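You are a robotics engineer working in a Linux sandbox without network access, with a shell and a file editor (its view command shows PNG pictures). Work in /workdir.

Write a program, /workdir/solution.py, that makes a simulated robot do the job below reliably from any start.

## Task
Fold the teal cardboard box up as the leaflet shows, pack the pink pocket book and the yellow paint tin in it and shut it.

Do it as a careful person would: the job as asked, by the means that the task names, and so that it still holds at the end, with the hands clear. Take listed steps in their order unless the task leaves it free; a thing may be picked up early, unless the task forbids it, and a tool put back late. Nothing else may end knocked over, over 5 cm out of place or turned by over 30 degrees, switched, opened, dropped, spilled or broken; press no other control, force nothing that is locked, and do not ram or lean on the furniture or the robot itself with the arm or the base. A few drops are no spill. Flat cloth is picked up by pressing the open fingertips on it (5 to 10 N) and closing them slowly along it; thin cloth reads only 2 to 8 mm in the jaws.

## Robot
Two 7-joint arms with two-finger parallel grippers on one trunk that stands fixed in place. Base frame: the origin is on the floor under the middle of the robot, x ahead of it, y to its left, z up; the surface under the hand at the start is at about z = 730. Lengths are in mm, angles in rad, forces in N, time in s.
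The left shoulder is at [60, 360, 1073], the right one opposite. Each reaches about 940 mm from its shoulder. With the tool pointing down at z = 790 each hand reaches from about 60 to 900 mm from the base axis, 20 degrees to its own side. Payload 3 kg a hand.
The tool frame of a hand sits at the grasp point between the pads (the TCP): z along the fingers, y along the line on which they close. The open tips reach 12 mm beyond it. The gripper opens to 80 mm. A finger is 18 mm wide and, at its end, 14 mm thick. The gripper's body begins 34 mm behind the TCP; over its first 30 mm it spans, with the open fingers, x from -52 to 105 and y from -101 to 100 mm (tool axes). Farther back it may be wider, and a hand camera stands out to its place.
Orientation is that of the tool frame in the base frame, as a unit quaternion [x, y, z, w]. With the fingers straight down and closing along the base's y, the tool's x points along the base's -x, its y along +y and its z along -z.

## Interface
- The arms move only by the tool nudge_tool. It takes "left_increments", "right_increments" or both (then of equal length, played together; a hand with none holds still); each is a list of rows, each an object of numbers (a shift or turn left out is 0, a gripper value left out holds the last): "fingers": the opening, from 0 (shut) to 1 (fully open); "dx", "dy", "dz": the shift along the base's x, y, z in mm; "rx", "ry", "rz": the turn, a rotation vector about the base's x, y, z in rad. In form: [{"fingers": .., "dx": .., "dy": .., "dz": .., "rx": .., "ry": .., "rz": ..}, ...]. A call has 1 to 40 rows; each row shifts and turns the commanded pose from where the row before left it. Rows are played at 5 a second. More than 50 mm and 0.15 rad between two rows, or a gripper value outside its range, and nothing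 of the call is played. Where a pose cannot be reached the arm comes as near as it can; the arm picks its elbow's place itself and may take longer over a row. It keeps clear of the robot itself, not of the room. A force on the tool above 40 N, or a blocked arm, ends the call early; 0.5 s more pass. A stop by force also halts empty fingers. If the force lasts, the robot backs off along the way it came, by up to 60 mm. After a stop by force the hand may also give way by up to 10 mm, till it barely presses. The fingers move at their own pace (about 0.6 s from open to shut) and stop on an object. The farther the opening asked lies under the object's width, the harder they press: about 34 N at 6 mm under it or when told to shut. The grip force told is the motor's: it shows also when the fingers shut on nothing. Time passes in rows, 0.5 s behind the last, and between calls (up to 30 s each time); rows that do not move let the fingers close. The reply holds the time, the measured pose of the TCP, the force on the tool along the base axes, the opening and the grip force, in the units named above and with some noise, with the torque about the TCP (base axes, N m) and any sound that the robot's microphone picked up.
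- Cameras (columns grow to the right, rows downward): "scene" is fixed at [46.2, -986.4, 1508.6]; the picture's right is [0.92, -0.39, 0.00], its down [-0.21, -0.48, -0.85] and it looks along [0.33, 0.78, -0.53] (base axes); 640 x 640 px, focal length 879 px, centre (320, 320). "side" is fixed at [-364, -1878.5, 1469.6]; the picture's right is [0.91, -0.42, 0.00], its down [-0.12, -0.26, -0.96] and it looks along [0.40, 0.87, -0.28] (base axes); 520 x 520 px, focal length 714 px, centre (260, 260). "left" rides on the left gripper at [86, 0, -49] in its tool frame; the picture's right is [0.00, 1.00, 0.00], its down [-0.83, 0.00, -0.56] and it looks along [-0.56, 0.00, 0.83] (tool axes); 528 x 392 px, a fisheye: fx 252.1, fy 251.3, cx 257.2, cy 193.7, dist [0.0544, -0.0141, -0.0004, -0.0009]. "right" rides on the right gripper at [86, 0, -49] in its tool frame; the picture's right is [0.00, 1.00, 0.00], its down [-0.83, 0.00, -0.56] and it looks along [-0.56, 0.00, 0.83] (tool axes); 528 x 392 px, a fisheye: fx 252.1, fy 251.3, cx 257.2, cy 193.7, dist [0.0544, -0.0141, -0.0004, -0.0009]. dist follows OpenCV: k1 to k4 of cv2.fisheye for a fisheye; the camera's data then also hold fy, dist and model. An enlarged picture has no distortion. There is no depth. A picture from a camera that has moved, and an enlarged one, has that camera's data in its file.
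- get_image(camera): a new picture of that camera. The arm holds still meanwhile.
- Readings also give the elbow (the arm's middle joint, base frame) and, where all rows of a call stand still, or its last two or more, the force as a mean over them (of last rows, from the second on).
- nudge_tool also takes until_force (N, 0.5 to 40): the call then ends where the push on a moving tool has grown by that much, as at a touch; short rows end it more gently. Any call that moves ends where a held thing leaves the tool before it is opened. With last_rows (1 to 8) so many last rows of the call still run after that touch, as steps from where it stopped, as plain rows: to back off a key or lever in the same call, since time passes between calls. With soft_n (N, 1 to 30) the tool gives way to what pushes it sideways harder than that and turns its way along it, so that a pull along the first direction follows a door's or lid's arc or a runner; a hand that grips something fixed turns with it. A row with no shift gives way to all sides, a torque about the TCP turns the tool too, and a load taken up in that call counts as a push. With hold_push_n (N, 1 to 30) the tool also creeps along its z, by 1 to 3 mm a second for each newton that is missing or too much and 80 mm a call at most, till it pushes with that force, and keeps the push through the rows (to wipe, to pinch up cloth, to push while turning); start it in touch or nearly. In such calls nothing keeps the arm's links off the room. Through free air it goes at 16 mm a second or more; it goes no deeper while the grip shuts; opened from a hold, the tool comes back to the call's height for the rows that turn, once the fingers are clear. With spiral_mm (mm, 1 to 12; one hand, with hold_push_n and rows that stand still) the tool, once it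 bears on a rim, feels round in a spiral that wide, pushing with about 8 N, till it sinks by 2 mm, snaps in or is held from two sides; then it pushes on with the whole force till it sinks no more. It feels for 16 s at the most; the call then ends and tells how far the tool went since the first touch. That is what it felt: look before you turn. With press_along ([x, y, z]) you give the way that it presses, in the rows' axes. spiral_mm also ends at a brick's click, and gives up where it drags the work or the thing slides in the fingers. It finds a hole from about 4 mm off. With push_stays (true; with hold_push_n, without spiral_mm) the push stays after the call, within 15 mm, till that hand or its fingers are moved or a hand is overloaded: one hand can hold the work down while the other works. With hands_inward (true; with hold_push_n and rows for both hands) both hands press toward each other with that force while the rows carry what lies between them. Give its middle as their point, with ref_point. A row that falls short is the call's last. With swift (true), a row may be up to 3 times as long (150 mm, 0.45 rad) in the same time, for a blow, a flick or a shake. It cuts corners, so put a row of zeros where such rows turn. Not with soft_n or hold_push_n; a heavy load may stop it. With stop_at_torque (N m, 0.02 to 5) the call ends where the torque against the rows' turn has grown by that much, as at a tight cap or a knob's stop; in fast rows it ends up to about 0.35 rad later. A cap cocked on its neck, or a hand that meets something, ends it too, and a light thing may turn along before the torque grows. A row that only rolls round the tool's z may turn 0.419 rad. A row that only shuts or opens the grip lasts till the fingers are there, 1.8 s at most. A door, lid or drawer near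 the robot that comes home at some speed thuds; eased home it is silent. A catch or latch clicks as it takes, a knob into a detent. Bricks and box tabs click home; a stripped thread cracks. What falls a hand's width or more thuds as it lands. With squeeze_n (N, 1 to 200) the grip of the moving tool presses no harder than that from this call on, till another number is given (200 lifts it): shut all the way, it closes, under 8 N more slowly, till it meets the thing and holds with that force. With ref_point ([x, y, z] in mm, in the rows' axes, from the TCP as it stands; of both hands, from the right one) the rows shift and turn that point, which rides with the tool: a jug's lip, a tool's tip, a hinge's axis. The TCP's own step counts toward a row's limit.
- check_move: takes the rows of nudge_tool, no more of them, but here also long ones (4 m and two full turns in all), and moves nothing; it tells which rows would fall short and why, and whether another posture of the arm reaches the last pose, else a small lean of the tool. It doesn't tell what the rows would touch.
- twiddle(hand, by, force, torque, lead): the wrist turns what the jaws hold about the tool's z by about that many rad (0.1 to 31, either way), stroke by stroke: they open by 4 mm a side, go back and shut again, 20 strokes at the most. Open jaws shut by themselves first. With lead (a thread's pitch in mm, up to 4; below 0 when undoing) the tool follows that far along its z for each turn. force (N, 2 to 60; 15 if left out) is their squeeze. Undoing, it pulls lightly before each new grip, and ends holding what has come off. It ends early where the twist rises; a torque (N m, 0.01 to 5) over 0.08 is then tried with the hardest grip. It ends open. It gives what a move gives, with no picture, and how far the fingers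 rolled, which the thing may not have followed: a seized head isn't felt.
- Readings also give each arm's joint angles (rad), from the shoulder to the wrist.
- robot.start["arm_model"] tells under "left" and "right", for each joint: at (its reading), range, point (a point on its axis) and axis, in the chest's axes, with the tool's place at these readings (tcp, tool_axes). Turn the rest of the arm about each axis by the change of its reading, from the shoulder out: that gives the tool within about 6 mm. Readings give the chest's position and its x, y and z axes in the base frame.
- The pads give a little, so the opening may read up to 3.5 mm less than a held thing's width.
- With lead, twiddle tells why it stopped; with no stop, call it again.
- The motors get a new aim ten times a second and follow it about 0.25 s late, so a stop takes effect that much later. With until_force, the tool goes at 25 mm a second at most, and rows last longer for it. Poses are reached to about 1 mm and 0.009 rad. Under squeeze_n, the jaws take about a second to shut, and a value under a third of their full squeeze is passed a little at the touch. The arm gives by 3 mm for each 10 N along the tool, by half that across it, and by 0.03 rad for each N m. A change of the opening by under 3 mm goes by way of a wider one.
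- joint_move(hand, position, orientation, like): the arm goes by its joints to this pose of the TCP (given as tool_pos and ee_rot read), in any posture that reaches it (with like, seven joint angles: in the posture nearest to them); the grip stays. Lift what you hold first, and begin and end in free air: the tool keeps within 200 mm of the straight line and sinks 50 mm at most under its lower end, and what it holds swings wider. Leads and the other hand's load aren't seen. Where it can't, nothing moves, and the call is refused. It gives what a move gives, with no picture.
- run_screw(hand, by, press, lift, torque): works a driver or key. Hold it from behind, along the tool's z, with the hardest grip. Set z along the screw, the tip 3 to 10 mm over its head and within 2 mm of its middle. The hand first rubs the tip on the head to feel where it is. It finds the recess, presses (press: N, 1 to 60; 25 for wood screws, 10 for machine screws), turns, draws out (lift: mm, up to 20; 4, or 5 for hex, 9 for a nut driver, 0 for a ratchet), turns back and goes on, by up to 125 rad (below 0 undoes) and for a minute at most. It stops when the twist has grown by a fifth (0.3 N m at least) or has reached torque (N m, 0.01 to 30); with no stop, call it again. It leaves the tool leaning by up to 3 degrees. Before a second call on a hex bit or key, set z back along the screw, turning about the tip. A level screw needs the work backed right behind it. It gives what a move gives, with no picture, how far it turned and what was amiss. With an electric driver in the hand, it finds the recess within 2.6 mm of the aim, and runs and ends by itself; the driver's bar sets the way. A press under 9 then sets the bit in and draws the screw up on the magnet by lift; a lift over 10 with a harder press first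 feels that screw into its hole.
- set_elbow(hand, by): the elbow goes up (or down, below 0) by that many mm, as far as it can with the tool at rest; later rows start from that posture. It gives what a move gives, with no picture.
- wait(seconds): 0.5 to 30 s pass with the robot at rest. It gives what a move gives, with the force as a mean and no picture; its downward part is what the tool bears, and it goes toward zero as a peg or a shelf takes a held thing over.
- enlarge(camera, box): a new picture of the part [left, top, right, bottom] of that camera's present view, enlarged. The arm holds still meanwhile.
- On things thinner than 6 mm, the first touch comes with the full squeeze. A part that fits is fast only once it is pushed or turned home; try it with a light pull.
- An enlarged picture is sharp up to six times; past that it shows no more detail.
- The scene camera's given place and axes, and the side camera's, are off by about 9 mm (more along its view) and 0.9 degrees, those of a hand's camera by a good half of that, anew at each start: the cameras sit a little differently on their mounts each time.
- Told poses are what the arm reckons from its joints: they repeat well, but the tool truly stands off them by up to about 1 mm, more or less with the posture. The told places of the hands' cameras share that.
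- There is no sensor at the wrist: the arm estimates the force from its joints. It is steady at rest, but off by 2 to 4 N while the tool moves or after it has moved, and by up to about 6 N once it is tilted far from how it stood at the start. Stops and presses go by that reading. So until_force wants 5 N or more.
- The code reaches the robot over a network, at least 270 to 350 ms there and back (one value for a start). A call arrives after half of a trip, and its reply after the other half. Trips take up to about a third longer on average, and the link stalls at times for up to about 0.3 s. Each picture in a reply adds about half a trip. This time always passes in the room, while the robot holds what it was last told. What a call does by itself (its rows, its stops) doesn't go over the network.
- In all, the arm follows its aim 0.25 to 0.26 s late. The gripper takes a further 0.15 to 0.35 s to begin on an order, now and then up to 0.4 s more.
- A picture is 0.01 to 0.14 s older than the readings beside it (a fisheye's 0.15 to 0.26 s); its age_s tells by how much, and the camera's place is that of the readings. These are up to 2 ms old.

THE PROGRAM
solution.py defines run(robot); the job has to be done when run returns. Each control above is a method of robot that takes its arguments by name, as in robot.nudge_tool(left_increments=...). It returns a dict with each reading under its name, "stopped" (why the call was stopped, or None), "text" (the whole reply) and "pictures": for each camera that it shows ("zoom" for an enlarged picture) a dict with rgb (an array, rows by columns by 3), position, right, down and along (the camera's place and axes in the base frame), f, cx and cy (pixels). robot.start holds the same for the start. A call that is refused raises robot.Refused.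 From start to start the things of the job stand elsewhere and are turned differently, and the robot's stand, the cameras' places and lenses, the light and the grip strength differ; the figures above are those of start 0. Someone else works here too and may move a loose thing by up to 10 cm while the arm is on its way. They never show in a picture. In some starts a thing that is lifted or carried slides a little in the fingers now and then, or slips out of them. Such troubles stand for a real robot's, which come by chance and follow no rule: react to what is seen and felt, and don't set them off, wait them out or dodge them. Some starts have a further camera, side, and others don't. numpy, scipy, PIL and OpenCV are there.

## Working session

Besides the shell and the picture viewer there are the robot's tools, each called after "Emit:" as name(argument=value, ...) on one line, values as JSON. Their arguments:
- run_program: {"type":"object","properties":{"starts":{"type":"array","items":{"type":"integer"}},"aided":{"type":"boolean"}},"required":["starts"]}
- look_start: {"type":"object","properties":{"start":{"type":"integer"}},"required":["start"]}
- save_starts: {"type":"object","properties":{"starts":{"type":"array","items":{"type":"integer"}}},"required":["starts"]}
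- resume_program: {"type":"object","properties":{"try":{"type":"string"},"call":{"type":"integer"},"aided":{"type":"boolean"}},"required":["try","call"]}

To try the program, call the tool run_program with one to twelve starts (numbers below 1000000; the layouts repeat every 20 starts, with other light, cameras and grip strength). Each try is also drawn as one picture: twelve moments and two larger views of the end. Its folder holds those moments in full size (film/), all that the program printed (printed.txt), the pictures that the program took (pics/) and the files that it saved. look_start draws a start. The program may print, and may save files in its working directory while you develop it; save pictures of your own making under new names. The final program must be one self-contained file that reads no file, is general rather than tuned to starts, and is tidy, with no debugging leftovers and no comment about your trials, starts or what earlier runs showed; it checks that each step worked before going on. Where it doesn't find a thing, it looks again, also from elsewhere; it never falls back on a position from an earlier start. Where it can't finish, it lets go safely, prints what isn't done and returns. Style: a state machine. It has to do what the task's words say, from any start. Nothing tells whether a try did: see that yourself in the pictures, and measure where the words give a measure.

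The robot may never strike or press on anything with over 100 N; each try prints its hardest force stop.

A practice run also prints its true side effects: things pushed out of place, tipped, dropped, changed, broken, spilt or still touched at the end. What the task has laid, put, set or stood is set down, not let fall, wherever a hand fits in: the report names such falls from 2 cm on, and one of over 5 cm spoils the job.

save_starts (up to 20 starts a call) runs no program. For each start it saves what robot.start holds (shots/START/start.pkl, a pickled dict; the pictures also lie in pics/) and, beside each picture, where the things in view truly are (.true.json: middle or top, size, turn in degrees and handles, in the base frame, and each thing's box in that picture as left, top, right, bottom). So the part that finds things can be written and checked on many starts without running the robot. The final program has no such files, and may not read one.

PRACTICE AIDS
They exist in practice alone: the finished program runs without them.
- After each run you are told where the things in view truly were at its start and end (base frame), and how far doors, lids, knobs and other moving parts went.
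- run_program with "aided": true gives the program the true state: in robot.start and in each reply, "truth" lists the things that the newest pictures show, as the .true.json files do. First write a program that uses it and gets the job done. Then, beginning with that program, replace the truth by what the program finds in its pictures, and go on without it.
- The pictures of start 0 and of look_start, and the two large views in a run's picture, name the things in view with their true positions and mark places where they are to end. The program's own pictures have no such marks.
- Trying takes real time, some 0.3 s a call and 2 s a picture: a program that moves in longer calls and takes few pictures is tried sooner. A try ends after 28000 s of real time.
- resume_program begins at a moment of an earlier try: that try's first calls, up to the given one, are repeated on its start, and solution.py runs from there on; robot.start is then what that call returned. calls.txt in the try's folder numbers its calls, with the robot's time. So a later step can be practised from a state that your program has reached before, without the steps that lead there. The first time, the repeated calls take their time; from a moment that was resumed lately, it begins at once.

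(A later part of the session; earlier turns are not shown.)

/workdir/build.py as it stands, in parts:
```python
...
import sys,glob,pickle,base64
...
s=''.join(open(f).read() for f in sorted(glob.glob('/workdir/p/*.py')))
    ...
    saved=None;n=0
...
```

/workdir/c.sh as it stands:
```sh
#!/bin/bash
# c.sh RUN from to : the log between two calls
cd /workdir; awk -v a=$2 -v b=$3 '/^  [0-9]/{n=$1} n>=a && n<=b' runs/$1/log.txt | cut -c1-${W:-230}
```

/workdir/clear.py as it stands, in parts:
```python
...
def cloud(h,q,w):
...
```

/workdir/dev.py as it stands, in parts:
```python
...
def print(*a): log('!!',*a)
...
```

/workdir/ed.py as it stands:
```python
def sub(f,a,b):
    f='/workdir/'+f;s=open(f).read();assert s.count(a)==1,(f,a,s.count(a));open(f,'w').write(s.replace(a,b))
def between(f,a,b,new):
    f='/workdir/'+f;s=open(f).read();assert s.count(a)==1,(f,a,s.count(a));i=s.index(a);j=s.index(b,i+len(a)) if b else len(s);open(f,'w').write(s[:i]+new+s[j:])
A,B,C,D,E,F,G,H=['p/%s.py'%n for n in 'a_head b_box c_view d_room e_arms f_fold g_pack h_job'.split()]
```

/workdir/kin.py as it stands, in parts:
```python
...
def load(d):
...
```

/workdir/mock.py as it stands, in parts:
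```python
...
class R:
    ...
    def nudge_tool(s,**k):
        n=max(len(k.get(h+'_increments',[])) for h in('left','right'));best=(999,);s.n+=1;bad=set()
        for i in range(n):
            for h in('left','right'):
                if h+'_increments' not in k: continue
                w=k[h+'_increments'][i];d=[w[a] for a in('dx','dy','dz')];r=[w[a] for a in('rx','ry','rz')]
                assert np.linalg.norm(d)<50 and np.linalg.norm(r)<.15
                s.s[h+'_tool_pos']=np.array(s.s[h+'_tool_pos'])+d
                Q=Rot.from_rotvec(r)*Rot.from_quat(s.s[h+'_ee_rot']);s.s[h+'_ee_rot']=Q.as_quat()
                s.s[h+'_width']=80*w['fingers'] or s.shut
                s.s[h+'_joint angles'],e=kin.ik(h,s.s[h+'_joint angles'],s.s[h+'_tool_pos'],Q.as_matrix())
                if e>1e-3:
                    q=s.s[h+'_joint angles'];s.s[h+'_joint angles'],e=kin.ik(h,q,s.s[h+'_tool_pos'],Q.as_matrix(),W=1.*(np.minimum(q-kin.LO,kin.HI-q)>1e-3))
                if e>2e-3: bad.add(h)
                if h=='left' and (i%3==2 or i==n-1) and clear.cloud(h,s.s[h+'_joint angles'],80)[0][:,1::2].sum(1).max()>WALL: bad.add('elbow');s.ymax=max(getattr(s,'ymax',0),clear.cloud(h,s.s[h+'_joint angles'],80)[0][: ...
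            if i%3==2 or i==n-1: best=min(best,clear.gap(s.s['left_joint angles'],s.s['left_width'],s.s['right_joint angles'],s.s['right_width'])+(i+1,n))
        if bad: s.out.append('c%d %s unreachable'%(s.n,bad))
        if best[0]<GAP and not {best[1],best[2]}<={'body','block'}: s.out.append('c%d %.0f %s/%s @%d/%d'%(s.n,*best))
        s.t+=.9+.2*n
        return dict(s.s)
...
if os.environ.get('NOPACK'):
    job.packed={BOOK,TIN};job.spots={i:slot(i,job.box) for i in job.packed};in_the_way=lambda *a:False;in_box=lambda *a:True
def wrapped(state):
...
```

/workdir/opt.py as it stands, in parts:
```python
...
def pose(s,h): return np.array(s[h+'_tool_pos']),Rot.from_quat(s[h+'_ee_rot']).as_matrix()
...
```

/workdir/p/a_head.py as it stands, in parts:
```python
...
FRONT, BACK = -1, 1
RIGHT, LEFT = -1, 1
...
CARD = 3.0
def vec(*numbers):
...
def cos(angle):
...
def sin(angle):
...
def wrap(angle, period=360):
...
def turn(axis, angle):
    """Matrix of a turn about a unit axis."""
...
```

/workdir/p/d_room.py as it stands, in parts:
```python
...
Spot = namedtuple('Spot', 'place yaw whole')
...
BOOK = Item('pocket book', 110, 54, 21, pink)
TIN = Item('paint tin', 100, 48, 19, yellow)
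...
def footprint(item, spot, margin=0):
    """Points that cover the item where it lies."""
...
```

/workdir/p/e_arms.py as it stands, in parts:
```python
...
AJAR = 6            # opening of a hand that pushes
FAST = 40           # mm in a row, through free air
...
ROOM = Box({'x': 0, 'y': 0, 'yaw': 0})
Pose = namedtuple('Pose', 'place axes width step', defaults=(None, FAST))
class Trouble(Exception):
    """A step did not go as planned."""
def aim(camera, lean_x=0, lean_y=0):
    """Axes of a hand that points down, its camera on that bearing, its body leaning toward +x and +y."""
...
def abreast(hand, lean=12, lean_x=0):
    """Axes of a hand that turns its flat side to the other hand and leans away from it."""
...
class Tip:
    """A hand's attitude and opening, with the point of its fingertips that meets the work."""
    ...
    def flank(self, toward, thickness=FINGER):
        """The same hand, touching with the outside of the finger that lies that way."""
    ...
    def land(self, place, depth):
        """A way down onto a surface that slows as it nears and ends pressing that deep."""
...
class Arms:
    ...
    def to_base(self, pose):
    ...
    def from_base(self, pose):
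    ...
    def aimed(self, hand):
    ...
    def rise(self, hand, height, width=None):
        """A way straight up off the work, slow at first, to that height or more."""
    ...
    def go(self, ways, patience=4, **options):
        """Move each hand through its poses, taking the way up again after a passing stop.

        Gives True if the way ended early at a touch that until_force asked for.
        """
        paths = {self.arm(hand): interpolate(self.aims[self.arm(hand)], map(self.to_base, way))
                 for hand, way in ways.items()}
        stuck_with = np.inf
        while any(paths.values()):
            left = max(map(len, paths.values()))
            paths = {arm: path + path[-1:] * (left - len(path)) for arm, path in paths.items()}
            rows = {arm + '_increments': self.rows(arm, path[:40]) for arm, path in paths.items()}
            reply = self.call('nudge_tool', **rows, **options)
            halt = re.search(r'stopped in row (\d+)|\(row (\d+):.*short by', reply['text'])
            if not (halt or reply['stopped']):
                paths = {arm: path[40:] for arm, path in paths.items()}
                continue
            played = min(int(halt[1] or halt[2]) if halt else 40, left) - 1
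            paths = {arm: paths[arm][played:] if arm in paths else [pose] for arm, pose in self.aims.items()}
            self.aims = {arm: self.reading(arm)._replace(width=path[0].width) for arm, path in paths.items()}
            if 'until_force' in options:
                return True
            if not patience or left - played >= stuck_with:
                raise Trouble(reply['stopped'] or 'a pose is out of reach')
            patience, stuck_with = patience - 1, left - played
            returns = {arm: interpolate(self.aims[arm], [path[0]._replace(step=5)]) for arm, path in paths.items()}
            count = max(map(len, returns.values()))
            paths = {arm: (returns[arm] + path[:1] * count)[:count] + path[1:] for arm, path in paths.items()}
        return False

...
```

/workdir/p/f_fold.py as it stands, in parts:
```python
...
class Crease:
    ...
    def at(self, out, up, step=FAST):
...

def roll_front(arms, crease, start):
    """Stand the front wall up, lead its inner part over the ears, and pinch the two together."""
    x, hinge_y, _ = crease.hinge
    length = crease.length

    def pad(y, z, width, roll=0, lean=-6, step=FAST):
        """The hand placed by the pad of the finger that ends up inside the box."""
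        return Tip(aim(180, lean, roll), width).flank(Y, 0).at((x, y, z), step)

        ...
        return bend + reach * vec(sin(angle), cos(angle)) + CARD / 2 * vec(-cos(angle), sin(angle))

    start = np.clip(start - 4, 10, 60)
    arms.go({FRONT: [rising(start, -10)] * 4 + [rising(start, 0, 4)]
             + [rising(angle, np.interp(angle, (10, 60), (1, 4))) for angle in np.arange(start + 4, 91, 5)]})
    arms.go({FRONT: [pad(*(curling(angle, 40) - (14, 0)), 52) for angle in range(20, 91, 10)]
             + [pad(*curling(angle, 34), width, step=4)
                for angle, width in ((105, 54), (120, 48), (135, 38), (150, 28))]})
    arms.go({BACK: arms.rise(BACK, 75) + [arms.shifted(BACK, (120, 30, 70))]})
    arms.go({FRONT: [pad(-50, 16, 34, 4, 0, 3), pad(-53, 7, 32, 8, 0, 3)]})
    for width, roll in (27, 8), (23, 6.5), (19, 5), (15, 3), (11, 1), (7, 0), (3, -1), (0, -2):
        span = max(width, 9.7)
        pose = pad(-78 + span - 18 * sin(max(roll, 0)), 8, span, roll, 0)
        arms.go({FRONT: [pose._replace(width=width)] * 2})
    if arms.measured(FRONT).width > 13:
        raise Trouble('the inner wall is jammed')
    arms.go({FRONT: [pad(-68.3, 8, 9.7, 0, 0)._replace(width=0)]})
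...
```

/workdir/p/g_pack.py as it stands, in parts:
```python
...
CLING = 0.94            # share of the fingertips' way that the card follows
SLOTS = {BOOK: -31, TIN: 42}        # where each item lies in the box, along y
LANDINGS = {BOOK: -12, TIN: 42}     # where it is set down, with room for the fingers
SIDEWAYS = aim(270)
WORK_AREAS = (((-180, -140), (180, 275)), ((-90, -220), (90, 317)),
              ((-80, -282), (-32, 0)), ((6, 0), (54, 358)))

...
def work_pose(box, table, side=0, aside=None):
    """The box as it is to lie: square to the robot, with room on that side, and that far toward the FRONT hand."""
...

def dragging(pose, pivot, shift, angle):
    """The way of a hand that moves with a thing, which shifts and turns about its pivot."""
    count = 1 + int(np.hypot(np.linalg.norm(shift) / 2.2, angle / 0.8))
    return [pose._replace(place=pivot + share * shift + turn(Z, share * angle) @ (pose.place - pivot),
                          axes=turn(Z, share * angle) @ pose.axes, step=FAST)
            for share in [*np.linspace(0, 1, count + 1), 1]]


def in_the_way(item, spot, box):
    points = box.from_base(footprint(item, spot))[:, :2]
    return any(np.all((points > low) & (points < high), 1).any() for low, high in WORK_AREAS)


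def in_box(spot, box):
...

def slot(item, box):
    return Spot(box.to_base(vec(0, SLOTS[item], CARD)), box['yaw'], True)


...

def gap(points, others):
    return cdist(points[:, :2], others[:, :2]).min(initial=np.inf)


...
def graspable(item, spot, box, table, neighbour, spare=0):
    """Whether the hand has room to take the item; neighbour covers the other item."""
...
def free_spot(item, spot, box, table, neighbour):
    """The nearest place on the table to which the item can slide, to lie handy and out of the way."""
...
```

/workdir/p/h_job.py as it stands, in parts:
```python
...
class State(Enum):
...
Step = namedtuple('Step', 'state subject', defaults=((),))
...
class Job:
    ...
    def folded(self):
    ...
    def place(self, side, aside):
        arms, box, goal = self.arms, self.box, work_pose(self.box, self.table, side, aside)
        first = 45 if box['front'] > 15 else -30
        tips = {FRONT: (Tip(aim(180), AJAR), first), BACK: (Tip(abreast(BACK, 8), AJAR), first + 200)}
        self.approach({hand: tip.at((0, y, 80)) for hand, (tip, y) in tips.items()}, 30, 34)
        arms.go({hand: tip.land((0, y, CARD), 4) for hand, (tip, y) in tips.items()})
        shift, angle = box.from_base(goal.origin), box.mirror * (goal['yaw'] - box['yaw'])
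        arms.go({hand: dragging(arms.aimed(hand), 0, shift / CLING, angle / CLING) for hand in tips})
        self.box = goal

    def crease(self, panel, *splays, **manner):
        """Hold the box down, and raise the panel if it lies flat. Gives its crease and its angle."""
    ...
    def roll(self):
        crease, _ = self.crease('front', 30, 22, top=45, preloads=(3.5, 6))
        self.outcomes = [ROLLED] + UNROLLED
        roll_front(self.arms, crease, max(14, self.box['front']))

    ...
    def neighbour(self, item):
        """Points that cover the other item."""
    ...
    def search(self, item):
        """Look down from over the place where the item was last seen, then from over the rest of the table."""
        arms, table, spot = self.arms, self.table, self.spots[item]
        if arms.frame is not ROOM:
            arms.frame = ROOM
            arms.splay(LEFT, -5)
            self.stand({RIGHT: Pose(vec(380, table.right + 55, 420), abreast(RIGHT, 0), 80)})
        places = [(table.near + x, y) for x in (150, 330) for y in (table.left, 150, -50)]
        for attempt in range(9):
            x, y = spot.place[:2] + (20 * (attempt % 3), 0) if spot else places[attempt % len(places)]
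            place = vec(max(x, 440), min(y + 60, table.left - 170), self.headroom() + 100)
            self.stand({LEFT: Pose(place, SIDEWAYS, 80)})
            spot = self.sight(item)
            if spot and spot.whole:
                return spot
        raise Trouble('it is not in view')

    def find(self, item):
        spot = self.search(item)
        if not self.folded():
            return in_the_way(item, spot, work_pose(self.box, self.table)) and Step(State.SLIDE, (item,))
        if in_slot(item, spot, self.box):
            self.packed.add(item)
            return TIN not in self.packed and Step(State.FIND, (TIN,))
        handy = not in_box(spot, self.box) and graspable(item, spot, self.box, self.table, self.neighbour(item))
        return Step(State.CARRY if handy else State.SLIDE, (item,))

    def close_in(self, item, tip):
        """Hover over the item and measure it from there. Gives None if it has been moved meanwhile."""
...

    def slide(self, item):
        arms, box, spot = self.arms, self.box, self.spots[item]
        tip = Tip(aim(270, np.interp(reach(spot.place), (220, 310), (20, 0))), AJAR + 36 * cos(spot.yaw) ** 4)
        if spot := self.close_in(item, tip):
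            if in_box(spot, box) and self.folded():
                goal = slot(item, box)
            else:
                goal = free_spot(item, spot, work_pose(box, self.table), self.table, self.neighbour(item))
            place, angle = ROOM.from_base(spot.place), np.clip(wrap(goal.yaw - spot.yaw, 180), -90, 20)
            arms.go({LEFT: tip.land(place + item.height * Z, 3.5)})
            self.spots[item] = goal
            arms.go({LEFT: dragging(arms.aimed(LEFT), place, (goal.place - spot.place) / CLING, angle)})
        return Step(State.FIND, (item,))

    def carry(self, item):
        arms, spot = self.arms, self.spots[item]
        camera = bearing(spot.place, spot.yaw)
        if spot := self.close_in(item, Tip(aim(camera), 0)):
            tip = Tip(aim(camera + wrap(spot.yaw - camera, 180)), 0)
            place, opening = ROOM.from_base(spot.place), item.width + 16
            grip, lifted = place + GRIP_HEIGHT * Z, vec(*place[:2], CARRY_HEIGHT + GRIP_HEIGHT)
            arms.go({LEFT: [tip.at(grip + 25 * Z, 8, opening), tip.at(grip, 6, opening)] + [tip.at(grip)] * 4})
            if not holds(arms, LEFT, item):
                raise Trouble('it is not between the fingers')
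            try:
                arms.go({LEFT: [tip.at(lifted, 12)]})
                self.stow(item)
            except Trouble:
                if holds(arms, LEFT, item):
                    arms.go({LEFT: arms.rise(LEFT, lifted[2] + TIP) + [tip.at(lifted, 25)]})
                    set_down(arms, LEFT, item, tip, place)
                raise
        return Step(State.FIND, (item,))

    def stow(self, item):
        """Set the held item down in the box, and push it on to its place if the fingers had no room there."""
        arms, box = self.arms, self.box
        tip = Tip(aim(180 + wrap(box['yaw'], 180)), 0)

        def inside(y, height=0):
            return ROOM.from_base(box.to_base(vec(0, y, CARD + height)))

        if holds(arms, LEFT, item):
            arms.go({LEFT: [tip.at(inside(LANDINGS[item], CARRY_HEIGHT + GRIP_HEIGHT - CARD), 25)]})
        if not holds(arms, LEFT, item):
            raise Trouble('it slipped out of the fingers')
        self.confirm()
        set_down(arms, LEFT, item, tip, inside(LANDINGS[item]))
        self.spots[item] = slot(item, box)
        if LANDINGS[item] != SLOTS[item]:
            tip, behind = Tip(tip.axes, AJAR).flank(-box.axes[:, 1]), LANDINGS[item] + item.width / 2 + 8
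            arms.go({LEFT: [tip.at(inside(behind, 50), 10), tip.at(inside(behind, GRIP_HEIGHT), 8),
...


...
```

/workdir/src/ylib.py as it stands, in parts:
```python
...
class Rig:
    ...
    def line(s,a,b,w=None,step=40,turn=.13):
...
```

```bash
cd /workdir && W=190 ./c.sh 071_start14 12 28 | sed 's/stopped in row/row/; s/the force on the tool passed its limit//'; W=170 ./c.sh 071_start2 171 210 | sed 's/stopped in row/row/; s/the force on the tool passed its limit//'; python3 - <<'E'
import kin,numpy as np
np.set_printoptions(precision=2,suppress=True)
print(kin.LO,kin.HI)
for n,k,r in kin.load('runs/071_start14'):
    if 12<r['n']<24 and n!='get_image': print(r['n'],np.array(r['left_joint angles']),r['left_elbow'],r['left_force'],r['left_torque'])
E
```

```text
  13 JM left [1.8 0.4 -1.3 2.4 0.7 0.7 -1.6] dq 0.07 t20 |
  14 f[414 -220 342] e[34.3 34.2 -78.4] F[2 3 0] w80 | ## row 7 (right hand):  at 40 N (the readings are from after the stop); the commanded 
  15 f[380 -254 420] e[-0.5 0.1 0.1] F[1 0 -1] w80 b[490 150 170] e[-0.2 -0.4 -0.2] F[1 0 1] w80 |
  16 b[440 371 152] e[0.4 0.7 0.8] F[-1 0 1] w80 |
   spot [281.1 337.1 730. ] in box [-74.4 367.3   0. ] yaw -7.2 ('err', array([-1.9,  0.1]), -0.5, 0)
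== 17 t=32 SLIDE ['pocket book']
  18 b[285 338 79] e[-0.2 0.9 1.3] F[0 -1 3] w80 |
  20 b[289 338 43] e[1.6 1.2 14.1] F[-1 -3 6] w43 | ## row 7 (left hand):  at 41 N (the readings are from after the stop); the commanded pose
  21 f[380 -254 420] e[0.2 0.3 -0.4] F[-1 0 0] w80 b[290 339 43] e[2.5 1.5 14.3] F[-2 -2 9] w41 | ## row 4 (left hand):  at 43 N (the reading
  22 f[380 -254 420] e[0.3 0.3 -0.5] F[0 -1 2] w80 b[290 338 43] e[2.7 1. 14.2] F[0 -2 7] w41 | ## row 3 (left hand):  at 40 N (the readings 
!! Could not slide the pocket book: row 3 (left hand):  at 40 N (the readings are from after the stop); the commanded pose is now the measure
== 22 t=40 INSPECT 
  23 b[290 339 79] e[0.2 1. -1. ] F[0 -2 1] w41 |
  24 b[490 152 170] e[-0.1 1.7 0.4] F[0 -1 0] w80 |
  25 f[410 -225 350] e[-79.6 -75. 179.7] F[0 -1 0] w80 b[490 151 170] e[-0.5 1.3 0.4] F[1 0 1] w80 | ## row 4 (right hand):  at 40 N (the rea
  26 f[490 -149 171] e[0.1 0.8 0.8] F[-2 -1 1] w80 b[490 150 170] e[-0.4 0. 0.4] F[0 0 0] w80 |
    fit 3 share 0.97 moved 0.2 (0.1s)
    fit 3 share 0.97 moved 0.0 (0.1s)
   seen x=379.1 y=-24.7(+0.8) ya=3.7 elb 200.0 -308.0
== 28 t=54 FIND ['pocket book']
  172 JM right [0.6 0.1 -0.1 2.5 0. 0.6 -1.1] dq 0.05 t393 |
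  173 f[-35 -201 76] e[-0. -0.4 0.1] F[1 0 0] w6 b[8 74 83] e[0.6 -0.5 0.4] F[-1 0 1] w79 |
    fit 3 share 0.59 moved 2.1 (0.1s)
  176 b[8 75 15] e[3.8 -0.3 11.4] F[-1 7 27] w80 | z=0
  177 f[-35 -201 14] e[-0.3 -0.5 1.9] F[0 -3 4] w6 b[8 75 15] e[3.8 -0.3 11.4] F[0 6 26] w80 |
  178 f[-35 -197 14] e[-0.2 -4.8 0.2] F[0 -12 -1] w4 b[7 75 15] e[3.8 -0.4 11.4] F[-1 7 27] w80 |
  179 f[-35 -165 84] e[-0.1 -1.3 0.6] F[-1 -4 0] w5 b[8 75 15] e[3.8 -0.3 11.4] F[-1 7 26] w80 | fr=26 to=23 in=14
  180 f[-35 -202 51] e[-0.3 0. 0.4] F[2 0 0] w6 b[8 75 15] e[3.8 -0.3 11.4] F[0 7 26] w80 | fr=6 to=6 in=-1
  181 f[-35 -224 29] e[0.4 -101.9 -72.3] F[1 1 1] w50 | ## row 3 (left hand):  at 40 N (the readings are from after the s
  182 f[-35 -122 102] e[-0.2 0.1 1.1] F[1 -3 3] w52 b[8 75 15] e[4. -0.4 11.4] F[2 6 28] w79 | fr=74 to=22 eFf=87 eNf=87 in=10
  183 f[-35 -66 38] e[-0.1 2.3 2.4] F[1 1 -1] w29 | fr=89 to=97 sF=90 eFf=90 sN=90 eNf=90 in=44 ## row 19 (left hand): the held thing left the tool; the comman
  184 f[-34 -68 38] e[0.9 0.2 2.1] F[3 0 -1] w28 b[7 74 16] e[3.5 -0.9 11.9] F[0 1 4] w80 | y=25 in=45 ## row 3 (left hand): the held thing left the tool; the 
!! Could not fold the front wall over the ears: row 3 (left hand): the held thing left the tool; the commanded pose is now the measured one. Looking again.
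== 184 t=425 INSPECT 
  185 f[493 -53 80] e[0.5 0. -0.3] F[1 0 2] w79 b[460 91 79] e[-0.1 -0.4 -0.7] F[1 0 0] w29 | y=29 ba=2 li=2 ti=9 z=30 in=40
  186 f[490 -150 169] e[-0.1 0. -0.6] F[2 0 0] w79 b[490 150 169] e[-0.1 -0.3 -1. ] F[1 0 0] w80 | x=483 y=26 ya=167 fr=50 to=55 ba=-0 li=0 eFf=85 sN=85 ti=0 z=1 eNf=86 i
    fit 5 share 0.57 moved 59.8 (0.2s)
    fit 12 share 0.81 moved 5.0 (0.2s)
   seen fr=50.3 to=41.2(-13.9) in=39.3(+17.5) sN=87.6(+2.2) eNf=91.0(+4.8) eNb=85.1 sF=84.7(-5.7) eFf=89.5(+4.2) eFb=85.0 x=481.3(-1.3) y=24.3(-1.2) ya=166.9 elb 327.0 -3
== 188 t=430 PLACE [0, None]
  189 JM right [-0.3 0.1 0.7 2.5 -0.1 0.6 -1. ] dq 0.04 t436 |
  190 f[0 45 91] e[0.2 -0.1 -1. ] F[2 -1 -1] w6 b[0 238 93] e[-0. -0.3 -0. ] F[0 0 1] w5 | sF=86
    fit 3 share 0.61 moved 1.6 (0.1s)
  193 f[1 45 15] e[0.7 -0.1 3.7] F[-2 -5 9] w6 b[0 238 16] e[-0.4 -0.6 3.7] F[-2 -1 14] w5 | z=0
  194 f[18 45 15] e[2.3 0.8 3.5] F[2 -2 9] w6 b[61 232 16] e[-1.7 0.5 3.7] F[-8 2 14] w5 | x=490 y=24 ya=179 fr=49
== 194 t=448 INSPECT 
  195 f[490 -216 80] e[-0.1 -0.6 0.1] F[-1 -1 1] w5 b[488 -22 79] e[1. 0.4 -1.1] F[1 0 -1] w6 | x=489
  196 f[490 -150 170] e[-0.1 -0.2 0. ] F[0 0 2] w79 b[490 150 168] e[0. -0.3 -1.6] F[1 0 1] w80 |
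    fit 12 share 0.79 moved 4.8 (0.2s)
    fit 12 share 0.81 moved 1.4 (0.2s)
   seen fr=48.5 to=40.1(-14.9) in=38.4(+16.6) sN=86.8 eNf=91.1(+5.2) eNb=85.3 sF=84.9 eFf=89.6(+4.6) eFb=84.0(-2.1) x=488.3(-0.8) y=22.0(-1.7) ya=179.3 elb 327.0 -332.0
== 198 t=453 ROLL 
  199 JM right [0.6 0.1 -0.1 2.5 0. 0.6 -1.1] dq 0.06 t457 |
  200 f[-35 -200 75] e[-0.2 0.4 -0.9] F[0 -1 -1] w5 b[6 74 83] e[-0.5 -0.7 -0.4] F[1 -1 0] w79 |
    fit 3 share 0.43 moved 1.2 (0.1s)
  203 b[7 75 15] e[2.9 -0.6 11.3] F[-1 7 27] w79 |
  204 f[-36 -120 101] e[-0.6 1.2 -0.4] F[1 -1 0] w52 b[7 75 15] e[2.9 -0.7 11.3] F[-1 6 27] w79 |
  205 f[-34 -67 60] e[1. -1.3 25. ] F[1 -2 2] w42 | x=490 y=21 fr=52 to=85 sF=88 eFf=88 sN=87 eNf=89 in=26 ## row 17 (left hand): the force on the tool passed 
  206 f[-33 -69 59] e[2. -2.7 23.4] F[0 -2 1] w34 b[8 76 16] e[4.6 0.2 11.6] F[2 0 3] w79 | x=492 y=17 fr=46 to=92 sF=89 sN=89 in=24 ## row 5 (left hand): the 
  207 f[-33 -70 57] e[2.5 -3.7 21.2] F[1 -2 2] w34 b[9 76 16] e[5.4 0.6 11.9] F[2 1 4] w79 | x=493 y=12 ya=-180 fr=34 to=91 sF=87 eFf=86 sN=86 eNf=87 in=26 ## stopped in 
!! Could not fold the front wall over the ears: row 5 (left hand):  at 48 N (the readings are from after the stop); the c
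== 207 t=478 INSPECT 
  208 f[496 -53 79] e[-0.7 0.7 -1. ] F[1 0 0] w79 b[457 92 79] e[0.5 0. -1.2] F[-1 1 1] w28 | y=10 ya=180 fr=44 to=57 eFf=85 eNf=86 in=22
  209 f[491 -149 169] e[0.7 1.1 -0.8] F[0 0 1] w79 b[491 150 170] e[1.2 0.5 -0.5] F[0 0 -1] w80 | ya=-180
    fit 5 share 0.48 moved 16.7 (0.2s)
    fit 12 share 0.82 moved 4.8 (0.3s)
   seen fr=43.9 to=39.5(-17.9) in=41.6(+19.7) sN=85.0 eNf=91.2(+5.1) eNb=84.4 sF=87.1 eFf=90.3(+5.1) eFb=85.6 x=493.9(+0.9) y=7.9(-1.7) ya=179.7 elb 331.0 -309.0
== 211 t=483 ROLL 
[-2.86 -1.73 -2.86  0.1  -2.86 -0.58 -3.65] [2.86 1.73 2.86 3.04 2.86 3.12 2.08]
13 [ 1.84  0.44 -1.34  2.43  0.67  0.73 -1.59] [98.0, 193.0, 1351.0] [0.7, 0.0, 0.7] [0.01, 0.16, 0.01]
14 [ 1.83  0.44 -1.34  2.43  0.67  0.73 -1.59] [98.0, 193.0, 1351.0] [0.2, -0.9, -0.1] [0.09, 0.04, 0.03]
15 [ 1.84  0.44 -1.34  2.43  0.67  0.73 -1.59] [98.0, 193.0, 1351.0] [0.8, -0.3, 0.8] [0.03, -0.01, 0.04]
16 [ 1.75  0.91 -1.61  2.68  1.21  1.    0.73] [98.1, 101.8, 1269.9] [-0.7, -0.2, 1.0] [0.04, -0.08, -0.08]
18 [ 1.96  0.87 -1.46  2.92  1.2   1.1   0.84] [42.0, 100.0, 1270.0] [0.0, -1.2, 2.9] [0.1, -0.11, 0.0]
20 [ 1.81  0.86 -1.25  2.89  1.36  1.    0.77] [75.0, 92.0, 1258.9] [-0.9, -2.7, 6.3] [0.06, -0.24, -0.11]
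21 [ 1.81  0.86 -1.25  2.88  1.35  1.    0.77] [76.0, 93.2, 1260.1] [-1.8, -1.7, 8.9] [-0.03, -0.3, -0.14]
22 [ 1.81  0.85 -1.25  2.88  1.35  0.99  0.77] [76.0, 92.8, 1261.1] [0.1, -2.0, 6.7] [-0.02, -0.08, -0.04]
23 [ 1.96  0.84 -1.47  2.93  1.2   1.05  0.84] [44.1, 105.9, 1278.1] [0.0, -1.8, 1.0] [0.14, -0.06, -0.08]
```

```bash
cd /workdir; python3 - <<'E'
import kin,numpy as np
np.set_printoptions(precision=1,suppress=True)
for run,name in(('071_start2','yellow paint tin'),('071_start13','pink pocket book')):
    last=None
    for n,k,r in kin.load('runs/'+run):
        for t in r.get('truth',[]):
            if t['name']==name and (t['centre'],t['yaw'])!=last: last=t['centre'],t['yaw'];print(r['n'],last,t['tilt'],end='; ')
    print()
E
W=200 ./c.sh 071_start13 276 298; grep -B1 '== 171' runs/071_start2/log.txt | cut -c1-200; W=150 ./c.sh 071_start13 12 24
```

```text
1 ([500.0, 274.0, 739.0], 35.0) 0; 24 ([521.0, 314.0, 739.0], 35.0) 0; 25 ([522.0, 314.0, 739.0], 35.0) 0; 181 ([522.0, 321.0, 739.0], 31.0) 0; 182 ([524.0, 324.0, 739.0], 30.0) 0; 
1 ([724.0, 362.0, 740.0], -19.0) 0; 279 ([724.0, 362.0, 740.0], -18.0) 0; 292 ([724.0, 362.0, 802.0], -18.0) 0; 293 ([577.0, -71.0, 802.0], -1.0) 0; 294 ([577.0, -71.0, 803.0], -1.0) 0; 295 ([577.0, -71.0, 802.0], -1.0) 0; 296 ([578.0, -71.0, 743.0], -1.0) 0; 297 ([578.0, -72.0, 743.0], -1.0) 0; 298 ([578.0, -89.0, 743.0], -1.0) 0; 332 ([579.0, -89.0, 743.0], -1.0) 0; 336 ([579.0, -90.0, 743.0], -1.0) 0; 337 ([579.0, -89.0, 743.0], -1.0) 0; 338 ([580.0, -90.0, 743.0], -1.0) 0; 342 ([580.0, -91.0, 743.0], -1.0) 0; 
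  276 b[724 359 78] e[1.5 -2.2 0. ] F[0 0 -4] w80 |
  278 b[723 363 20] e[1.7 -1.5 -0.1] F[-1 0 -1] w54 |
  279 b[722 362 74] e[1. -2.4 -7.8] F[-1 0 -1] w0 | ## stopped in row 6 (left hand): the held thing left the tool; the commanded pose is now the measured one
  280 f[380 -260 420] e[0.5 0.2 -0.1] F[-1 0 2] w80 b[721 365 82] e[-0.1 0.6 -0.1] F[-1 -1 -2] w0 |
!! Could not carry the pocket book: it slipped out of the fingers. Looking again.
== 280 t=651 INSPECT 
  281 b[721 365 82] e[-0.1 0.3 0.2] F[1 0 -2] w22 |
  282 b[576 150 170] e[-0.5 0.1 -0.2] F[-1 0 -1] w80 |
  283 f[576 -150 170] e[-0.5 0.3 0.1] F[-1 1 0] w80 b[576 150 170] e[-0.5 0.1 -0.1] F[-2 -2 -1] w80 |
    fit 8 share 0.71 moved 0.8 (0.2s)
    fit 8 share 0.72 moved 0.3 (0.2s)
   seen fr=89.5 to=88.0(+3.6) in=91.0(-3.7) fl=75.6 sN=89.0 eNf=89.5 eNb=86.0(+1.5) wN=94.7 sF=89.0 eFf=89.5 eFb=85.1 wF=93.1 x=576.2(+1.0) y=-58.4(+1.2) ya=-1.0 elb 189.0 -351.0
== 285 t=659 FIND ['pocket book']
  286 f[380 -260 419] e[0.3 -0.1 -0.7] F[0 1 1] w80 |
  287 b[721 366 152] e[0.2 -0.6 0.6] F[-2 -2 0] w80 |
   spot [722.8 361.3 730. ] in box [139.6 422.1   0. ] yaw -17.5 ('err', array([-1.2, -0.7]), -0.4, 0)
== 288 t=669 CARRY ['pocket book']
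  289 b[723 361 78] e[0.6 -0.4 0. ] F[1 -2 -1] w80 |
  291 b[722 362 20] e[0.4 -0.9 0. ] F[-1 0 0] w54 |
  292 b[722 362 82] e[0.5 -0.9 -0.4] F[0 -1 -3] w54 |
  293 b[575 -71 82] e[-0.9 -0.2 0. ] F[-2 0 -2] w54 |
    fit 3 share 0.40 moved 2.4 (0.1s)
  296 b[576 -71 23] e[0. -0.8 3.9] F[-1 -1 -1] w54 | ## stopped in row 18 (left hand): the force on the tool changed by as much as was asked; the commanded pose now lies on the row's line, as far alon
  297 b[575 -71 80] e[-0.8 0.5 0.1] F[-1 -2 -2] w60 | y=-61
  298 b[577 -19 23] e[-0.1 -0.3 0. ] F[0 -2 -1] w6 |
== 298 t=700 FIND ['pocket book']
   seen sN=86.5 eNf=85.5 eNb=84.2 sF=85.9 eFf=84.0 eFb=84.9(-1.5) x=489.9 y=21.3(-1.7) ya=176.2 elb 322.0 -351.0
== 171 t=388 ROLL 
  13 JM right [-0.2 0.4 0.6 2. -0.3 0.8 -1. ] dq 0.01 t18 |
  14 JM left [-0. 0.4 0.4 2. -0.2 0.7 -1.1] dq 0.01 t19 |
  15 f[0 -29 92] e[-0.1 0.6 0.2] F[0 0 0] w7 b[0 164 93] e[-0.1 0.4 -0. ] F[0 -1 -2] w6 |
    fit 3 share 0.73 moved 0.8 (0.1s)
  18 f[0 -30 15] e[0.4 0.2 4. ] F[-5 2 8] w7 b[0 163 16] e[-0.1 -0.3 3.7] F[0 2 9] w6 |
  19 f[-43 -21 15] e[1.7 -1.1 3.8] F[2 -1 7] w7 b[48 150 16] e[-1.5 -0.2 3.9] F[-7 2 10] w6 | x=612 y=-32 ya=28
  20 f[-70 -10 15] e[1.6 -1.3 4. ] F[2 0 7] w6 b[71 123 16] e[-0.8 1.4 3.7] F[-5 6 11] w5 | x=609 y=-45 ya=16
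== 20 t=40 INSPECT 
  21 f[573 -79 80] e[-0.7 -0.5 0.3] F[-1 0 1] w7 b[582 114 80] e[-1. -0.8 -0.4] F[0 -1 -2] w6 | z=1
  22 f[577 -150 170] e[-0.2 -0.2 -0.2] F[0 0 1] w80 b[576 150 170] e[-1.3 0. 0.5] F[0 0 0] w80 |
    fit 3 share 0.08 moved 24.7 (0.2s)
    fit 3 share 0.08 moved 0.7 (0.2s)
!! Could not see how far the box is folded: it is not where it was. Looking again.
== 24 t=46 SURVEY 
```

```bash
cd /workdir && python3 - <<'E'
from ed import *
sub(H,"Pose(vec(380, table.right + 55, 420), abreast(RIGHT, 0), 80)","Pose(vec(330, -225, 400), aim(180, 12), 80)")
between(H,"    def slide(self, item):","    def carry(",'''    def slide(self, item):
        arms, box = self.arms, self.box
        tip = Tip(aim(270, np.interp(reach(self.spots[item].place), (220, 310), (20, 4))), AJAR).flank(X)
        if spot := self.close_in(item, tip):
            if in_box(spot, box) and self.folded():
                goal = berth(box, (LANDINGS if askew(spot, box) else SLOTS)[item])
            else:
                goal = free_spot(item, spot, work_pose(box, self.table), self.table, self.neighbour(item))
            arms.go({LEFT: tip.land(ROOM.from_base(spot.place) + item.height * Z, 4)})
            self.spots[item] = goal
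            arms.go({LEFT: dragging(arms.aimed(LEFT), (goal.place - spot.place) / CLING)})
        return Step(State.FIND, (item,))

''')
sub(H,'''        handy = not in_box(spot, self.box) and graspable(item, spot, self.box, self.table, self.neighbour(item))
        return Step(State.CARRY if handy else State.SLIDE, (item,))''','''        near = in_box(spot, self.box) and not askew(spot, self.box)
        handy = graspable(item, spot, self.box, self.table, self.neighbour(item))
        return Step(State.CARRY if handy and not near else State.SLIDE, (item,))''')
sub(H,"dragging(arms.aimed(hand), 0, shift / CLING","dragging(arms.aimed(hand), shift / CLING")
sub(H,"self.spots[item] = slot(item, box)","self.spots[item] = berth(box, SLOTS[item])")
sub(H,"return ROOM.from_base(box.to_base(vec(0, y, CARD + height)))","return ROOM.from_base(berth(box, y).place) + height * Z")
between(G,"def dragging(","def in_the_way",'''def dragging(pose, shift, angle=0):
    """The way of a hand that moves with a thing, which shifts and turns about the frame's origin."""
    count = 1 + int(np.hypot(np.linalg.norm(shift) / 2.2, angle / 0.8))
    return [Pose(share * shift + turn(Z, share * angle) @ pose.place, turn(Z, share * angle) @ pose.axes, pose.width)
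            for share in [*np.linspace(0, 1, count + 1), 1]]


''')
between(G,"def slot(item, box):","def gap(",'''def askew(spot, box):
    return abs(wrap(spot.yaw - box['yaw'], 180)) > 4


def berth(box, y):
    return Spot(box.to_base(vec(0, y, CARD)), box['yaw'], True)


def in_slot(item, spot, box):
    """Whether the item lies in its part of the box, clear of where the wings and the flap go."""
    x, y, _ = box.from_base(footprint(item, spot)).T
    least, most = SHARES[item]
    return np.abs(x).max() < 69 and least < y.min() and y.max() < most


''')
sub(G,"SLOTS = {BOOK: -31, TIN: 42}        # where each item lies in the box, along y\nLANDINGS = {BOOK: -12, TIN: 42}     # where","SHARES = {BOOK: (-63, 1), TIN: (-63, 73)}   # the stretch of the box, along y, that each item may take\nSLOTS = {BOOK: -31, TIN: 42}                # where it is meant to lie\nLANDINGS = {BOOK: -12, TIN: 42}             # where")
sub(G,"((-80, -282), (-32, 0)), ((6, 0), (54, 358)))","((-80, -295), (5, 0)), ((-5, 0), (65, 370)))")
sub(E,'''            if not patience or left - played >= stuck_with:
                raise Trouble(reply['stopped'] or 'a pose is out of reach')
            patience, stuck_with = patience - 1, left - played
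''','''            brushed = 'left the tool' in reply['text']
            if patience <= 0 or not brushed and left - played >= stuck_with:
                raise Trouble(reply['stopped'] or 'a pose is out of reach')
            patience, stuck_with = patience - (0.5 if brushed else 1), left - played
''')
between(F,"def roll_front(arms, crease, start):","    arms.go({BACK: arms.rise(BACK, 75)",'''def roll_front(arms, crease, wall, curl):
    """Stand the front wall up, lead its inner part over the ears, and pinch the two together.

    The wall begins at the given angle, with its inner part curled by the other.
    """
    x, hinge_y, _ = crease.hinge

    def pad(y, z, width, roll=0, lean=-6, step=FAST):
        """The hand placed by the pad of the finger that ends up inside the box."""
        return Tip(aim(180, lean, roll), width).flank(Y, 0).at((x, y, z), step)

    def rising(angle, preload, step=FAST):
        reach = crease.length - preload
        y = hinge_y - reach * cos(angle) - CARD / 2 * sin(angle)
        return pad(y - 14, max(3, reach * sin(angle) - 11), 52, step=step)

    def curling(curl, reach, wall=90):
        """A point on the outside of the wall's inner part."""
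        parts = (48, wall), (6.7, wall + curl / 2), (reach, wall + curl), (CARD / 2, wall + curl - 90)
        return vec(hinge_y, CARD / 2) + sum(length * vec(-cos(angle), sin(angle)) for length, angle in parts)

    if curl < 35:
        start = np.clip(wall - 4, 10, 60)
        arms.go({FRONT: [rising(start, -10)] * 4 + [rising(start, 0, 4)]
                 + [rising(angle, np.interp(angle, (10, 60), (1, 4))) for angle in np.arange(start + 4, 91, 5)]
                 + [pad(*(curling(angle, 40) - (14, 0)), 52) for angle in range(20, 91, 10)]})
    else:
        arms.go({FRONT: [pad(*(curling(curl, 22, wall) + gap), 66, step=15) for gap in ((-50, 30), (-22, 4))]
                 + [pad(*(curling(*stage) - (14, 0)), 66) for stage in np.linspace((curl, 22, wall), (100, 42, 90), 14)]})
    arms.go({FRONT: [pad(*curling(angle, 34), width, step=4)
                     for angle, width in ((105, 54), (120, 48), (135, 38), (150, 28))]})
''')
sub(H,"roll_front(self.arms, crease, max(14, self.box['front']))","roll_front(self.arms, crease, self.box['front'], self.box['top'] + self.box['inner'])")
sub('mock.py',"slot(i,job.box)","berth(job.box,SLOTS[i])")
sub('mock.py',"            if i%3==2 or i==n-1: best=","""            if i%2 or i==n-1:
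                c=clear.cloud('right',s.s['right_joint angles'],80)[0];c=c[(c[:,0]+c[:,3]>near+185)]
                if (c[:,1]-c[:,3]).min(initial=0)<-335: s.shelf=min(getattr(s,'shelf',0),(c[:,1]-c[:,3]).min())
            if i%3==2 or i==n-1: best=""")
sub('mock.py',"        nm='I'","        if getattr(r,'shelf',0): r.out.append('Y%.0f'%-r.shelf);r.shelf=0\n        nm='I'")
E
python3 ml.py; python3 build.py from=071_start2:198 until=WING limit=3
```

```text
0 PLAC-y378 SIDE+y362 ISIDy342 SIDE-y368 ISIDy368 SIDE+y372 ISIDy355 ROLL:4 SHUTy370
1 ROLL:4 SHUTy385
2 ROLL:4 SHUTy370
3 PLAC-y360 SIDE+y352 ISIDy347 SIDE-y367 ISIDy369 SIDE+y363 ISIDy357 ROLL:4 SHUTy370
4 ROLL:4 FIND:9
5 ROLL:4
6 ROLL:4 SHUTy385
7 ISIDy346 ISIDy348 ISIDy365 EAR+-y346 IEARy336 EAR++y418 IEARy418 IEARy350 ROLL:4y352 WING-y435 IWINy436 WING+y459 IWINy424 FLAPy419 IFLAy419 SHUTy467
8 ROLL:4
9 ROLL:4 SHUTy370
10 ROLL:4 CARRy521 SHUTy376
11 ROLL:4
12 ROLL:4 SHUTy417
13 ROLL:4 SLIDy520
14 EAR--:5 ROLL:4 IROLy377 SHUTy413
15 SIDE+y357 ISIDy347 SIDE-y368 ISIDy369 SIDE+y352 ISIDy336 ROLL:4 SHUTy370
16 ROLL:4
17 ROLL:4
18 ROLL:4 WING+y352 SLIDy521 SHUTy422
19 ROLL:4 SHUTy370
```

Emit:
resume_program(try="071_start2", call=198, aided=true)

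```text
start 2: the program ran to its end; ended at 595 s after 60 calls; force stops 1, the hardest at 40 N; side effects: none; picture: runs/072_start2/film.png
truly, at the start (base frame, mm): teal cardboard box middle [547.0, 40.0, 731.0], turned 147.0 degrees; pink pocket book middle [461.0, 437.0, 740.0], turned 124.0 degrees; teal cardboard box inside top [546.0, 39.0, 733.0], turned 147.0 degrees; yellow paint tin middle [500.0, 274.0, 739.0], turned 35.0 degrees; teal cardboard box back wall middle [493.0, -45.0, 731.0], turned to -0.0 degrees (shut 90.0, open 0.0); teal cardboard box left back ear middle [582.0, -101.0, 731.0], turned to 0.0 degrees (shut 90.0, open 0.0); teal cardboard box lid middle [442.0, -125.0, 731.0], turned to 0.0 degrees (shut 90.0, open 0.0); teal cardboard box left lid wing middle [520.0, -179.0, 731.0], turned to 0.0 degrees (shut 90.0, open 0.0); teal cardboard box left side middle [636.0, -16.0, 731.0], turned to -0.0 degrees (shut 90.0, open 0.0); teal cardboard box right back ear middle [404.0, 13.0, 731.0], turned to 0.0 degrees (shut 90.0, open 0.0); teal cardboard box right lid wing middle [360.0, -76.0, 731.0], turned to 0.0 degrees (shut 90.0, open 0.0); teal cardboard box lid flap middle [393.0, -202.0, 731.0], turned to 0.0 degrees (shut 90.0, open 0.0); teal cardboard box right side middle [458.0, 97.0, 731.0], turned to 0.0 degrees (shut 90.0, open 0.0); teal cardboard box front wall middle [601.0, 125.0, 731.0], turned to -0.0 degrees (shut 90.0, open 0.0); teal cardboard box left front ear middle [691.0, 70.0, 731.0], turned to -0.0 degrees (shut 90.0, open 0.0); teal cardboard box wall top middle [616.0, 148.0, 731.0], turned to -0.0 degrees (shut 90.0, open 0.0)
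truly, at the end (base frame, mm): teal cardboard box middle [488.0, 133.0, 731.0], turned -179.0 degrees; pink pocket book middle [461.0, 437.0, 740.0], turned 124.0 degrees; teal cardboard box inside top [488.0, 132.0, 733.0], turned -179.0 degrees; yellow paint tin middle [545.0, 345.0, 739.0], turned 30.0 degrees; teal cardboard box wall top middle [487.0, 207.0, 780.0], turned to 87.1 degrees (shut 90.0, open 0.0); teal cardboard box inner wall middle [487.0, 203.0, 756.0], turned to 92.1 degrees (shut 90.0, open 0.0); teal cardboard box front wall middle [487.0, 210.0, 756.0], turned to 89.4 degrees (shut 90.0, open 0.0); teal cardboard box left front ear middle [540.0, 207.0, 756.0], turned to 89.6 degrees (shut 90.0, open 0.0); teal cardboard box right front ear middle [435.0, 206.0, 756.0], turned to 89.6 degrees (shut 90.0, open 0.0); teal cardboard box left side middle [570.0, 134.0, 756.0], turned to 89.0 degrees (shut 90.0, open 0.0); teal cardboard box right side middle [406.0, 132.0, 756.0], turned to 89.0 degrees (shut 90.0, open 0.0); teal cardboard box lid flap middle [492.0, -154.0, 732.0], turned to 0.2 degrees (shut 90.0, open 0.0); teal cardboard box left back ear middle [544.0, 59.0, 756.0], turned to 85.6 degrees (shut 90.0, open 0.0); teal cardboard box right back ear middle [434.0, 57.0, 756.0], turned to 84.0 degrees (shut 90.0, open 0.0); teal cardboard box lid middle [490.0, -63.0, 731.0], turned to -0.0 degrees (shut 90.0, open 0.0); teal cardboard box back wall middle [489.0, 33.0, 731.0], turned to -0.0 degrees (shut 90.0, open 0.0)
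truly, parts that move: teal cardboard box back wall turns from 90 (shut) to 0 (open) degrees: -0 at the start, -1.1 to 2.5 on the way, -0 at the end; teal cardboard box left back ear turns from 90 (shut) to 0 (open) degrees: 0 at the start, -16.2 to 86.5 on the way, 85.6 at the end; teal cardboard box lid turns from 90 (shut) to 0 (open) degrees: 0 at the start, -0.2 to 2.4 on the way, -0 at the end; teal cardboard box left lid wing turns from 90 (shut) to 0 (open) degrees: 0 at the start, 0 to 0.2 on the way, 0.1 at the end; teal cardboard box left side turns from 90 (shut) to 0 (open) degrees: -0 at the start, -0 to 143.5 on the way, 89 at the end; teal cardboard box right back ear turns from 90 (shut) to 0 (open) degrees: 0 at the start, -14.3 to 84.9 on the way, 84 at the end; teal cardboard box right lid wing turns from 90 (shut) to 0 (open) degrees: 0 at the start, 0 to 0.2 on the way, 0.2 at the end; teal cardboard box lid flap turns from 90 (shut) to 0 (open) degrees: 0 at the start, 0 to 0.2 on the way, 0.2 at the end
```

```bash
cd /workdir && ./s.sh 072; cat > tmp/t4.py <<'E'
import pickle,numpy as np,cv2,glob
from PIL import Image
ims=[]
for s,near in((0,237),(7,192)):
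    st=pickle.load(open('/workdir/shots/%d/start.pkl'%s,'rb'))
    for cam in (('side',) if s==0 else ('scene',)):
        c=st['pictures'][cam];im=np.clip(c['rgb']*1.5,0,255).astype('u1').copy()
        def P(p):
            d=np.array(p,float)-c['position'];z=d@c['along'];return int(d@c['right']/z*c['f']+c['cx']),int(d@c['down']/z*c['f']+c['cy'])
        cv2.line(im,P((near+200,-345,0)),P((near+200,-345,1700)),(255,0,0),1)
        cv2.line(im,P((near,-310,730)),P((near+500,-310,730)),(0,0,255),1)
        ims.append(cv2.resize(im,(560,560)))
Image.fromarray(np.hstack(ims)).save('/workdir/tmp/a.png')
E
python3 tmp/t4.py
```

```text
#### 072_start2 258 595.1: 198ROLL{left}>fr90,sN89,90,85,sF89,90,85,x486,y20,ya179 222FINDtin(34,-306,31) 226SLIDEtin 230FINDtin(54,-327,31) 237LATCH{cc} 247PLACE-150>y131 258WING- halted
```

View /workdir/tmp/a.png

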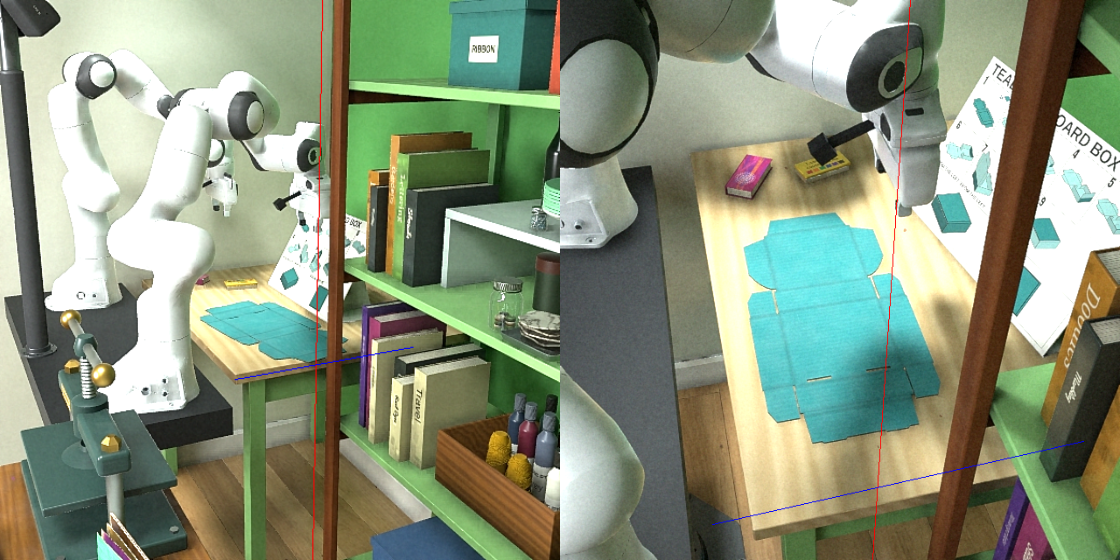

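```bash
cd /workdir && cat > tmp/t4.py <<'E'
import pickle,numpy as np,cv2,glob,json
np.set_printoptions(precision=0,suppress=True)
def ray(c,u,v): return np.array(c['position']),np.array(c['along'])+(u-c['cx'])/c['f']*np.array(c['right'])+(v-c['cy'])/c['f']*np.array(c['down'])
st=pickle.load(open('/workdir/shots/7/start.pkl','rb'))
for u,v in((195,530),(132,152)):
    p,d=ray(st['pictures']['scene'],u*640/560,v*640/560);print(p+d*(730-p[2])/d[2])
st=pickle.load(open('/workdir/shots/0/start.pkl','rb'))
for us,uc in((329,470),(346,511)):
    p,d=ray(st['pictures']['side'],us*520/560,250*520/560);q,e=ray(st['pictures']['scene'],uc,130)
    t=np.linalg.solve(np.c_[d[:2],-e[:2]],(q-p)[:2]);print('post',p+t[0]*d)
for s in range(20):
    T={}
    for f in glob.glob('/workdir/shots/%d/pics/*.true.json'%s):
        d=json.load(open(f));T.update({t['name']:t for t in (d if isinstance(d,list) else d.get('things',d))})
    print(s,[(k[:5],t['centre'][:2]) for k,t in T.items() if 'brown' in k or k=='teal cardboard box'],end=' ')
E
python3 tmp/t4.py; echo; grep -h '   table' runs/06[0-4]_start7/log.txt runs/*_start27/log.txt 2>/dev/null | cut -c1-100; ls runs | grep -E 'start(7|27|47)$'
```

```text
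[ 241. -330.  730.]
[253. 488. 730.]
post [ 459. -354. 1032.]
post [ 511. -342. 1023.]
0 [('teal ', [433.0, -8.0])] 1 [('teal ', [443.0, -55.0])] 2 [('teal ', [547.0, 40.0])] 3 [('teal ', [469.0, 57.0])] 4 [('teal ', [544.0, -13.0])] 5 [('teal ', [523.0, -18.0])] 6 [('teal ', [429.0, -12.0])] 7 [('teal ', [417.0, -25.0])] 8 [('teal ', [478.0, -91.0])] 9 [('teal ', [587.0, 21.0])] 10 [('teal ', [473.0, 3.0])] 11 [('teal ', [476.0, -94.0]), ('brown', [679.0, -412.0])] 12 [('teal ', [368.0, -9.0])] 13 [('teal ', [618.0, -23.0])] 14 [('teal ', [379.0, -26.0])] 15 [('teal ', [454.0, 91.0])] 16 [('teal ', [464.0, -48.0])] 17 [('teal ', [579.0, -40.0])] 18 [('teal ', [411.0, -2.0])] 19 [('teal ', [581.0, 10.0])] 
064_start7
```

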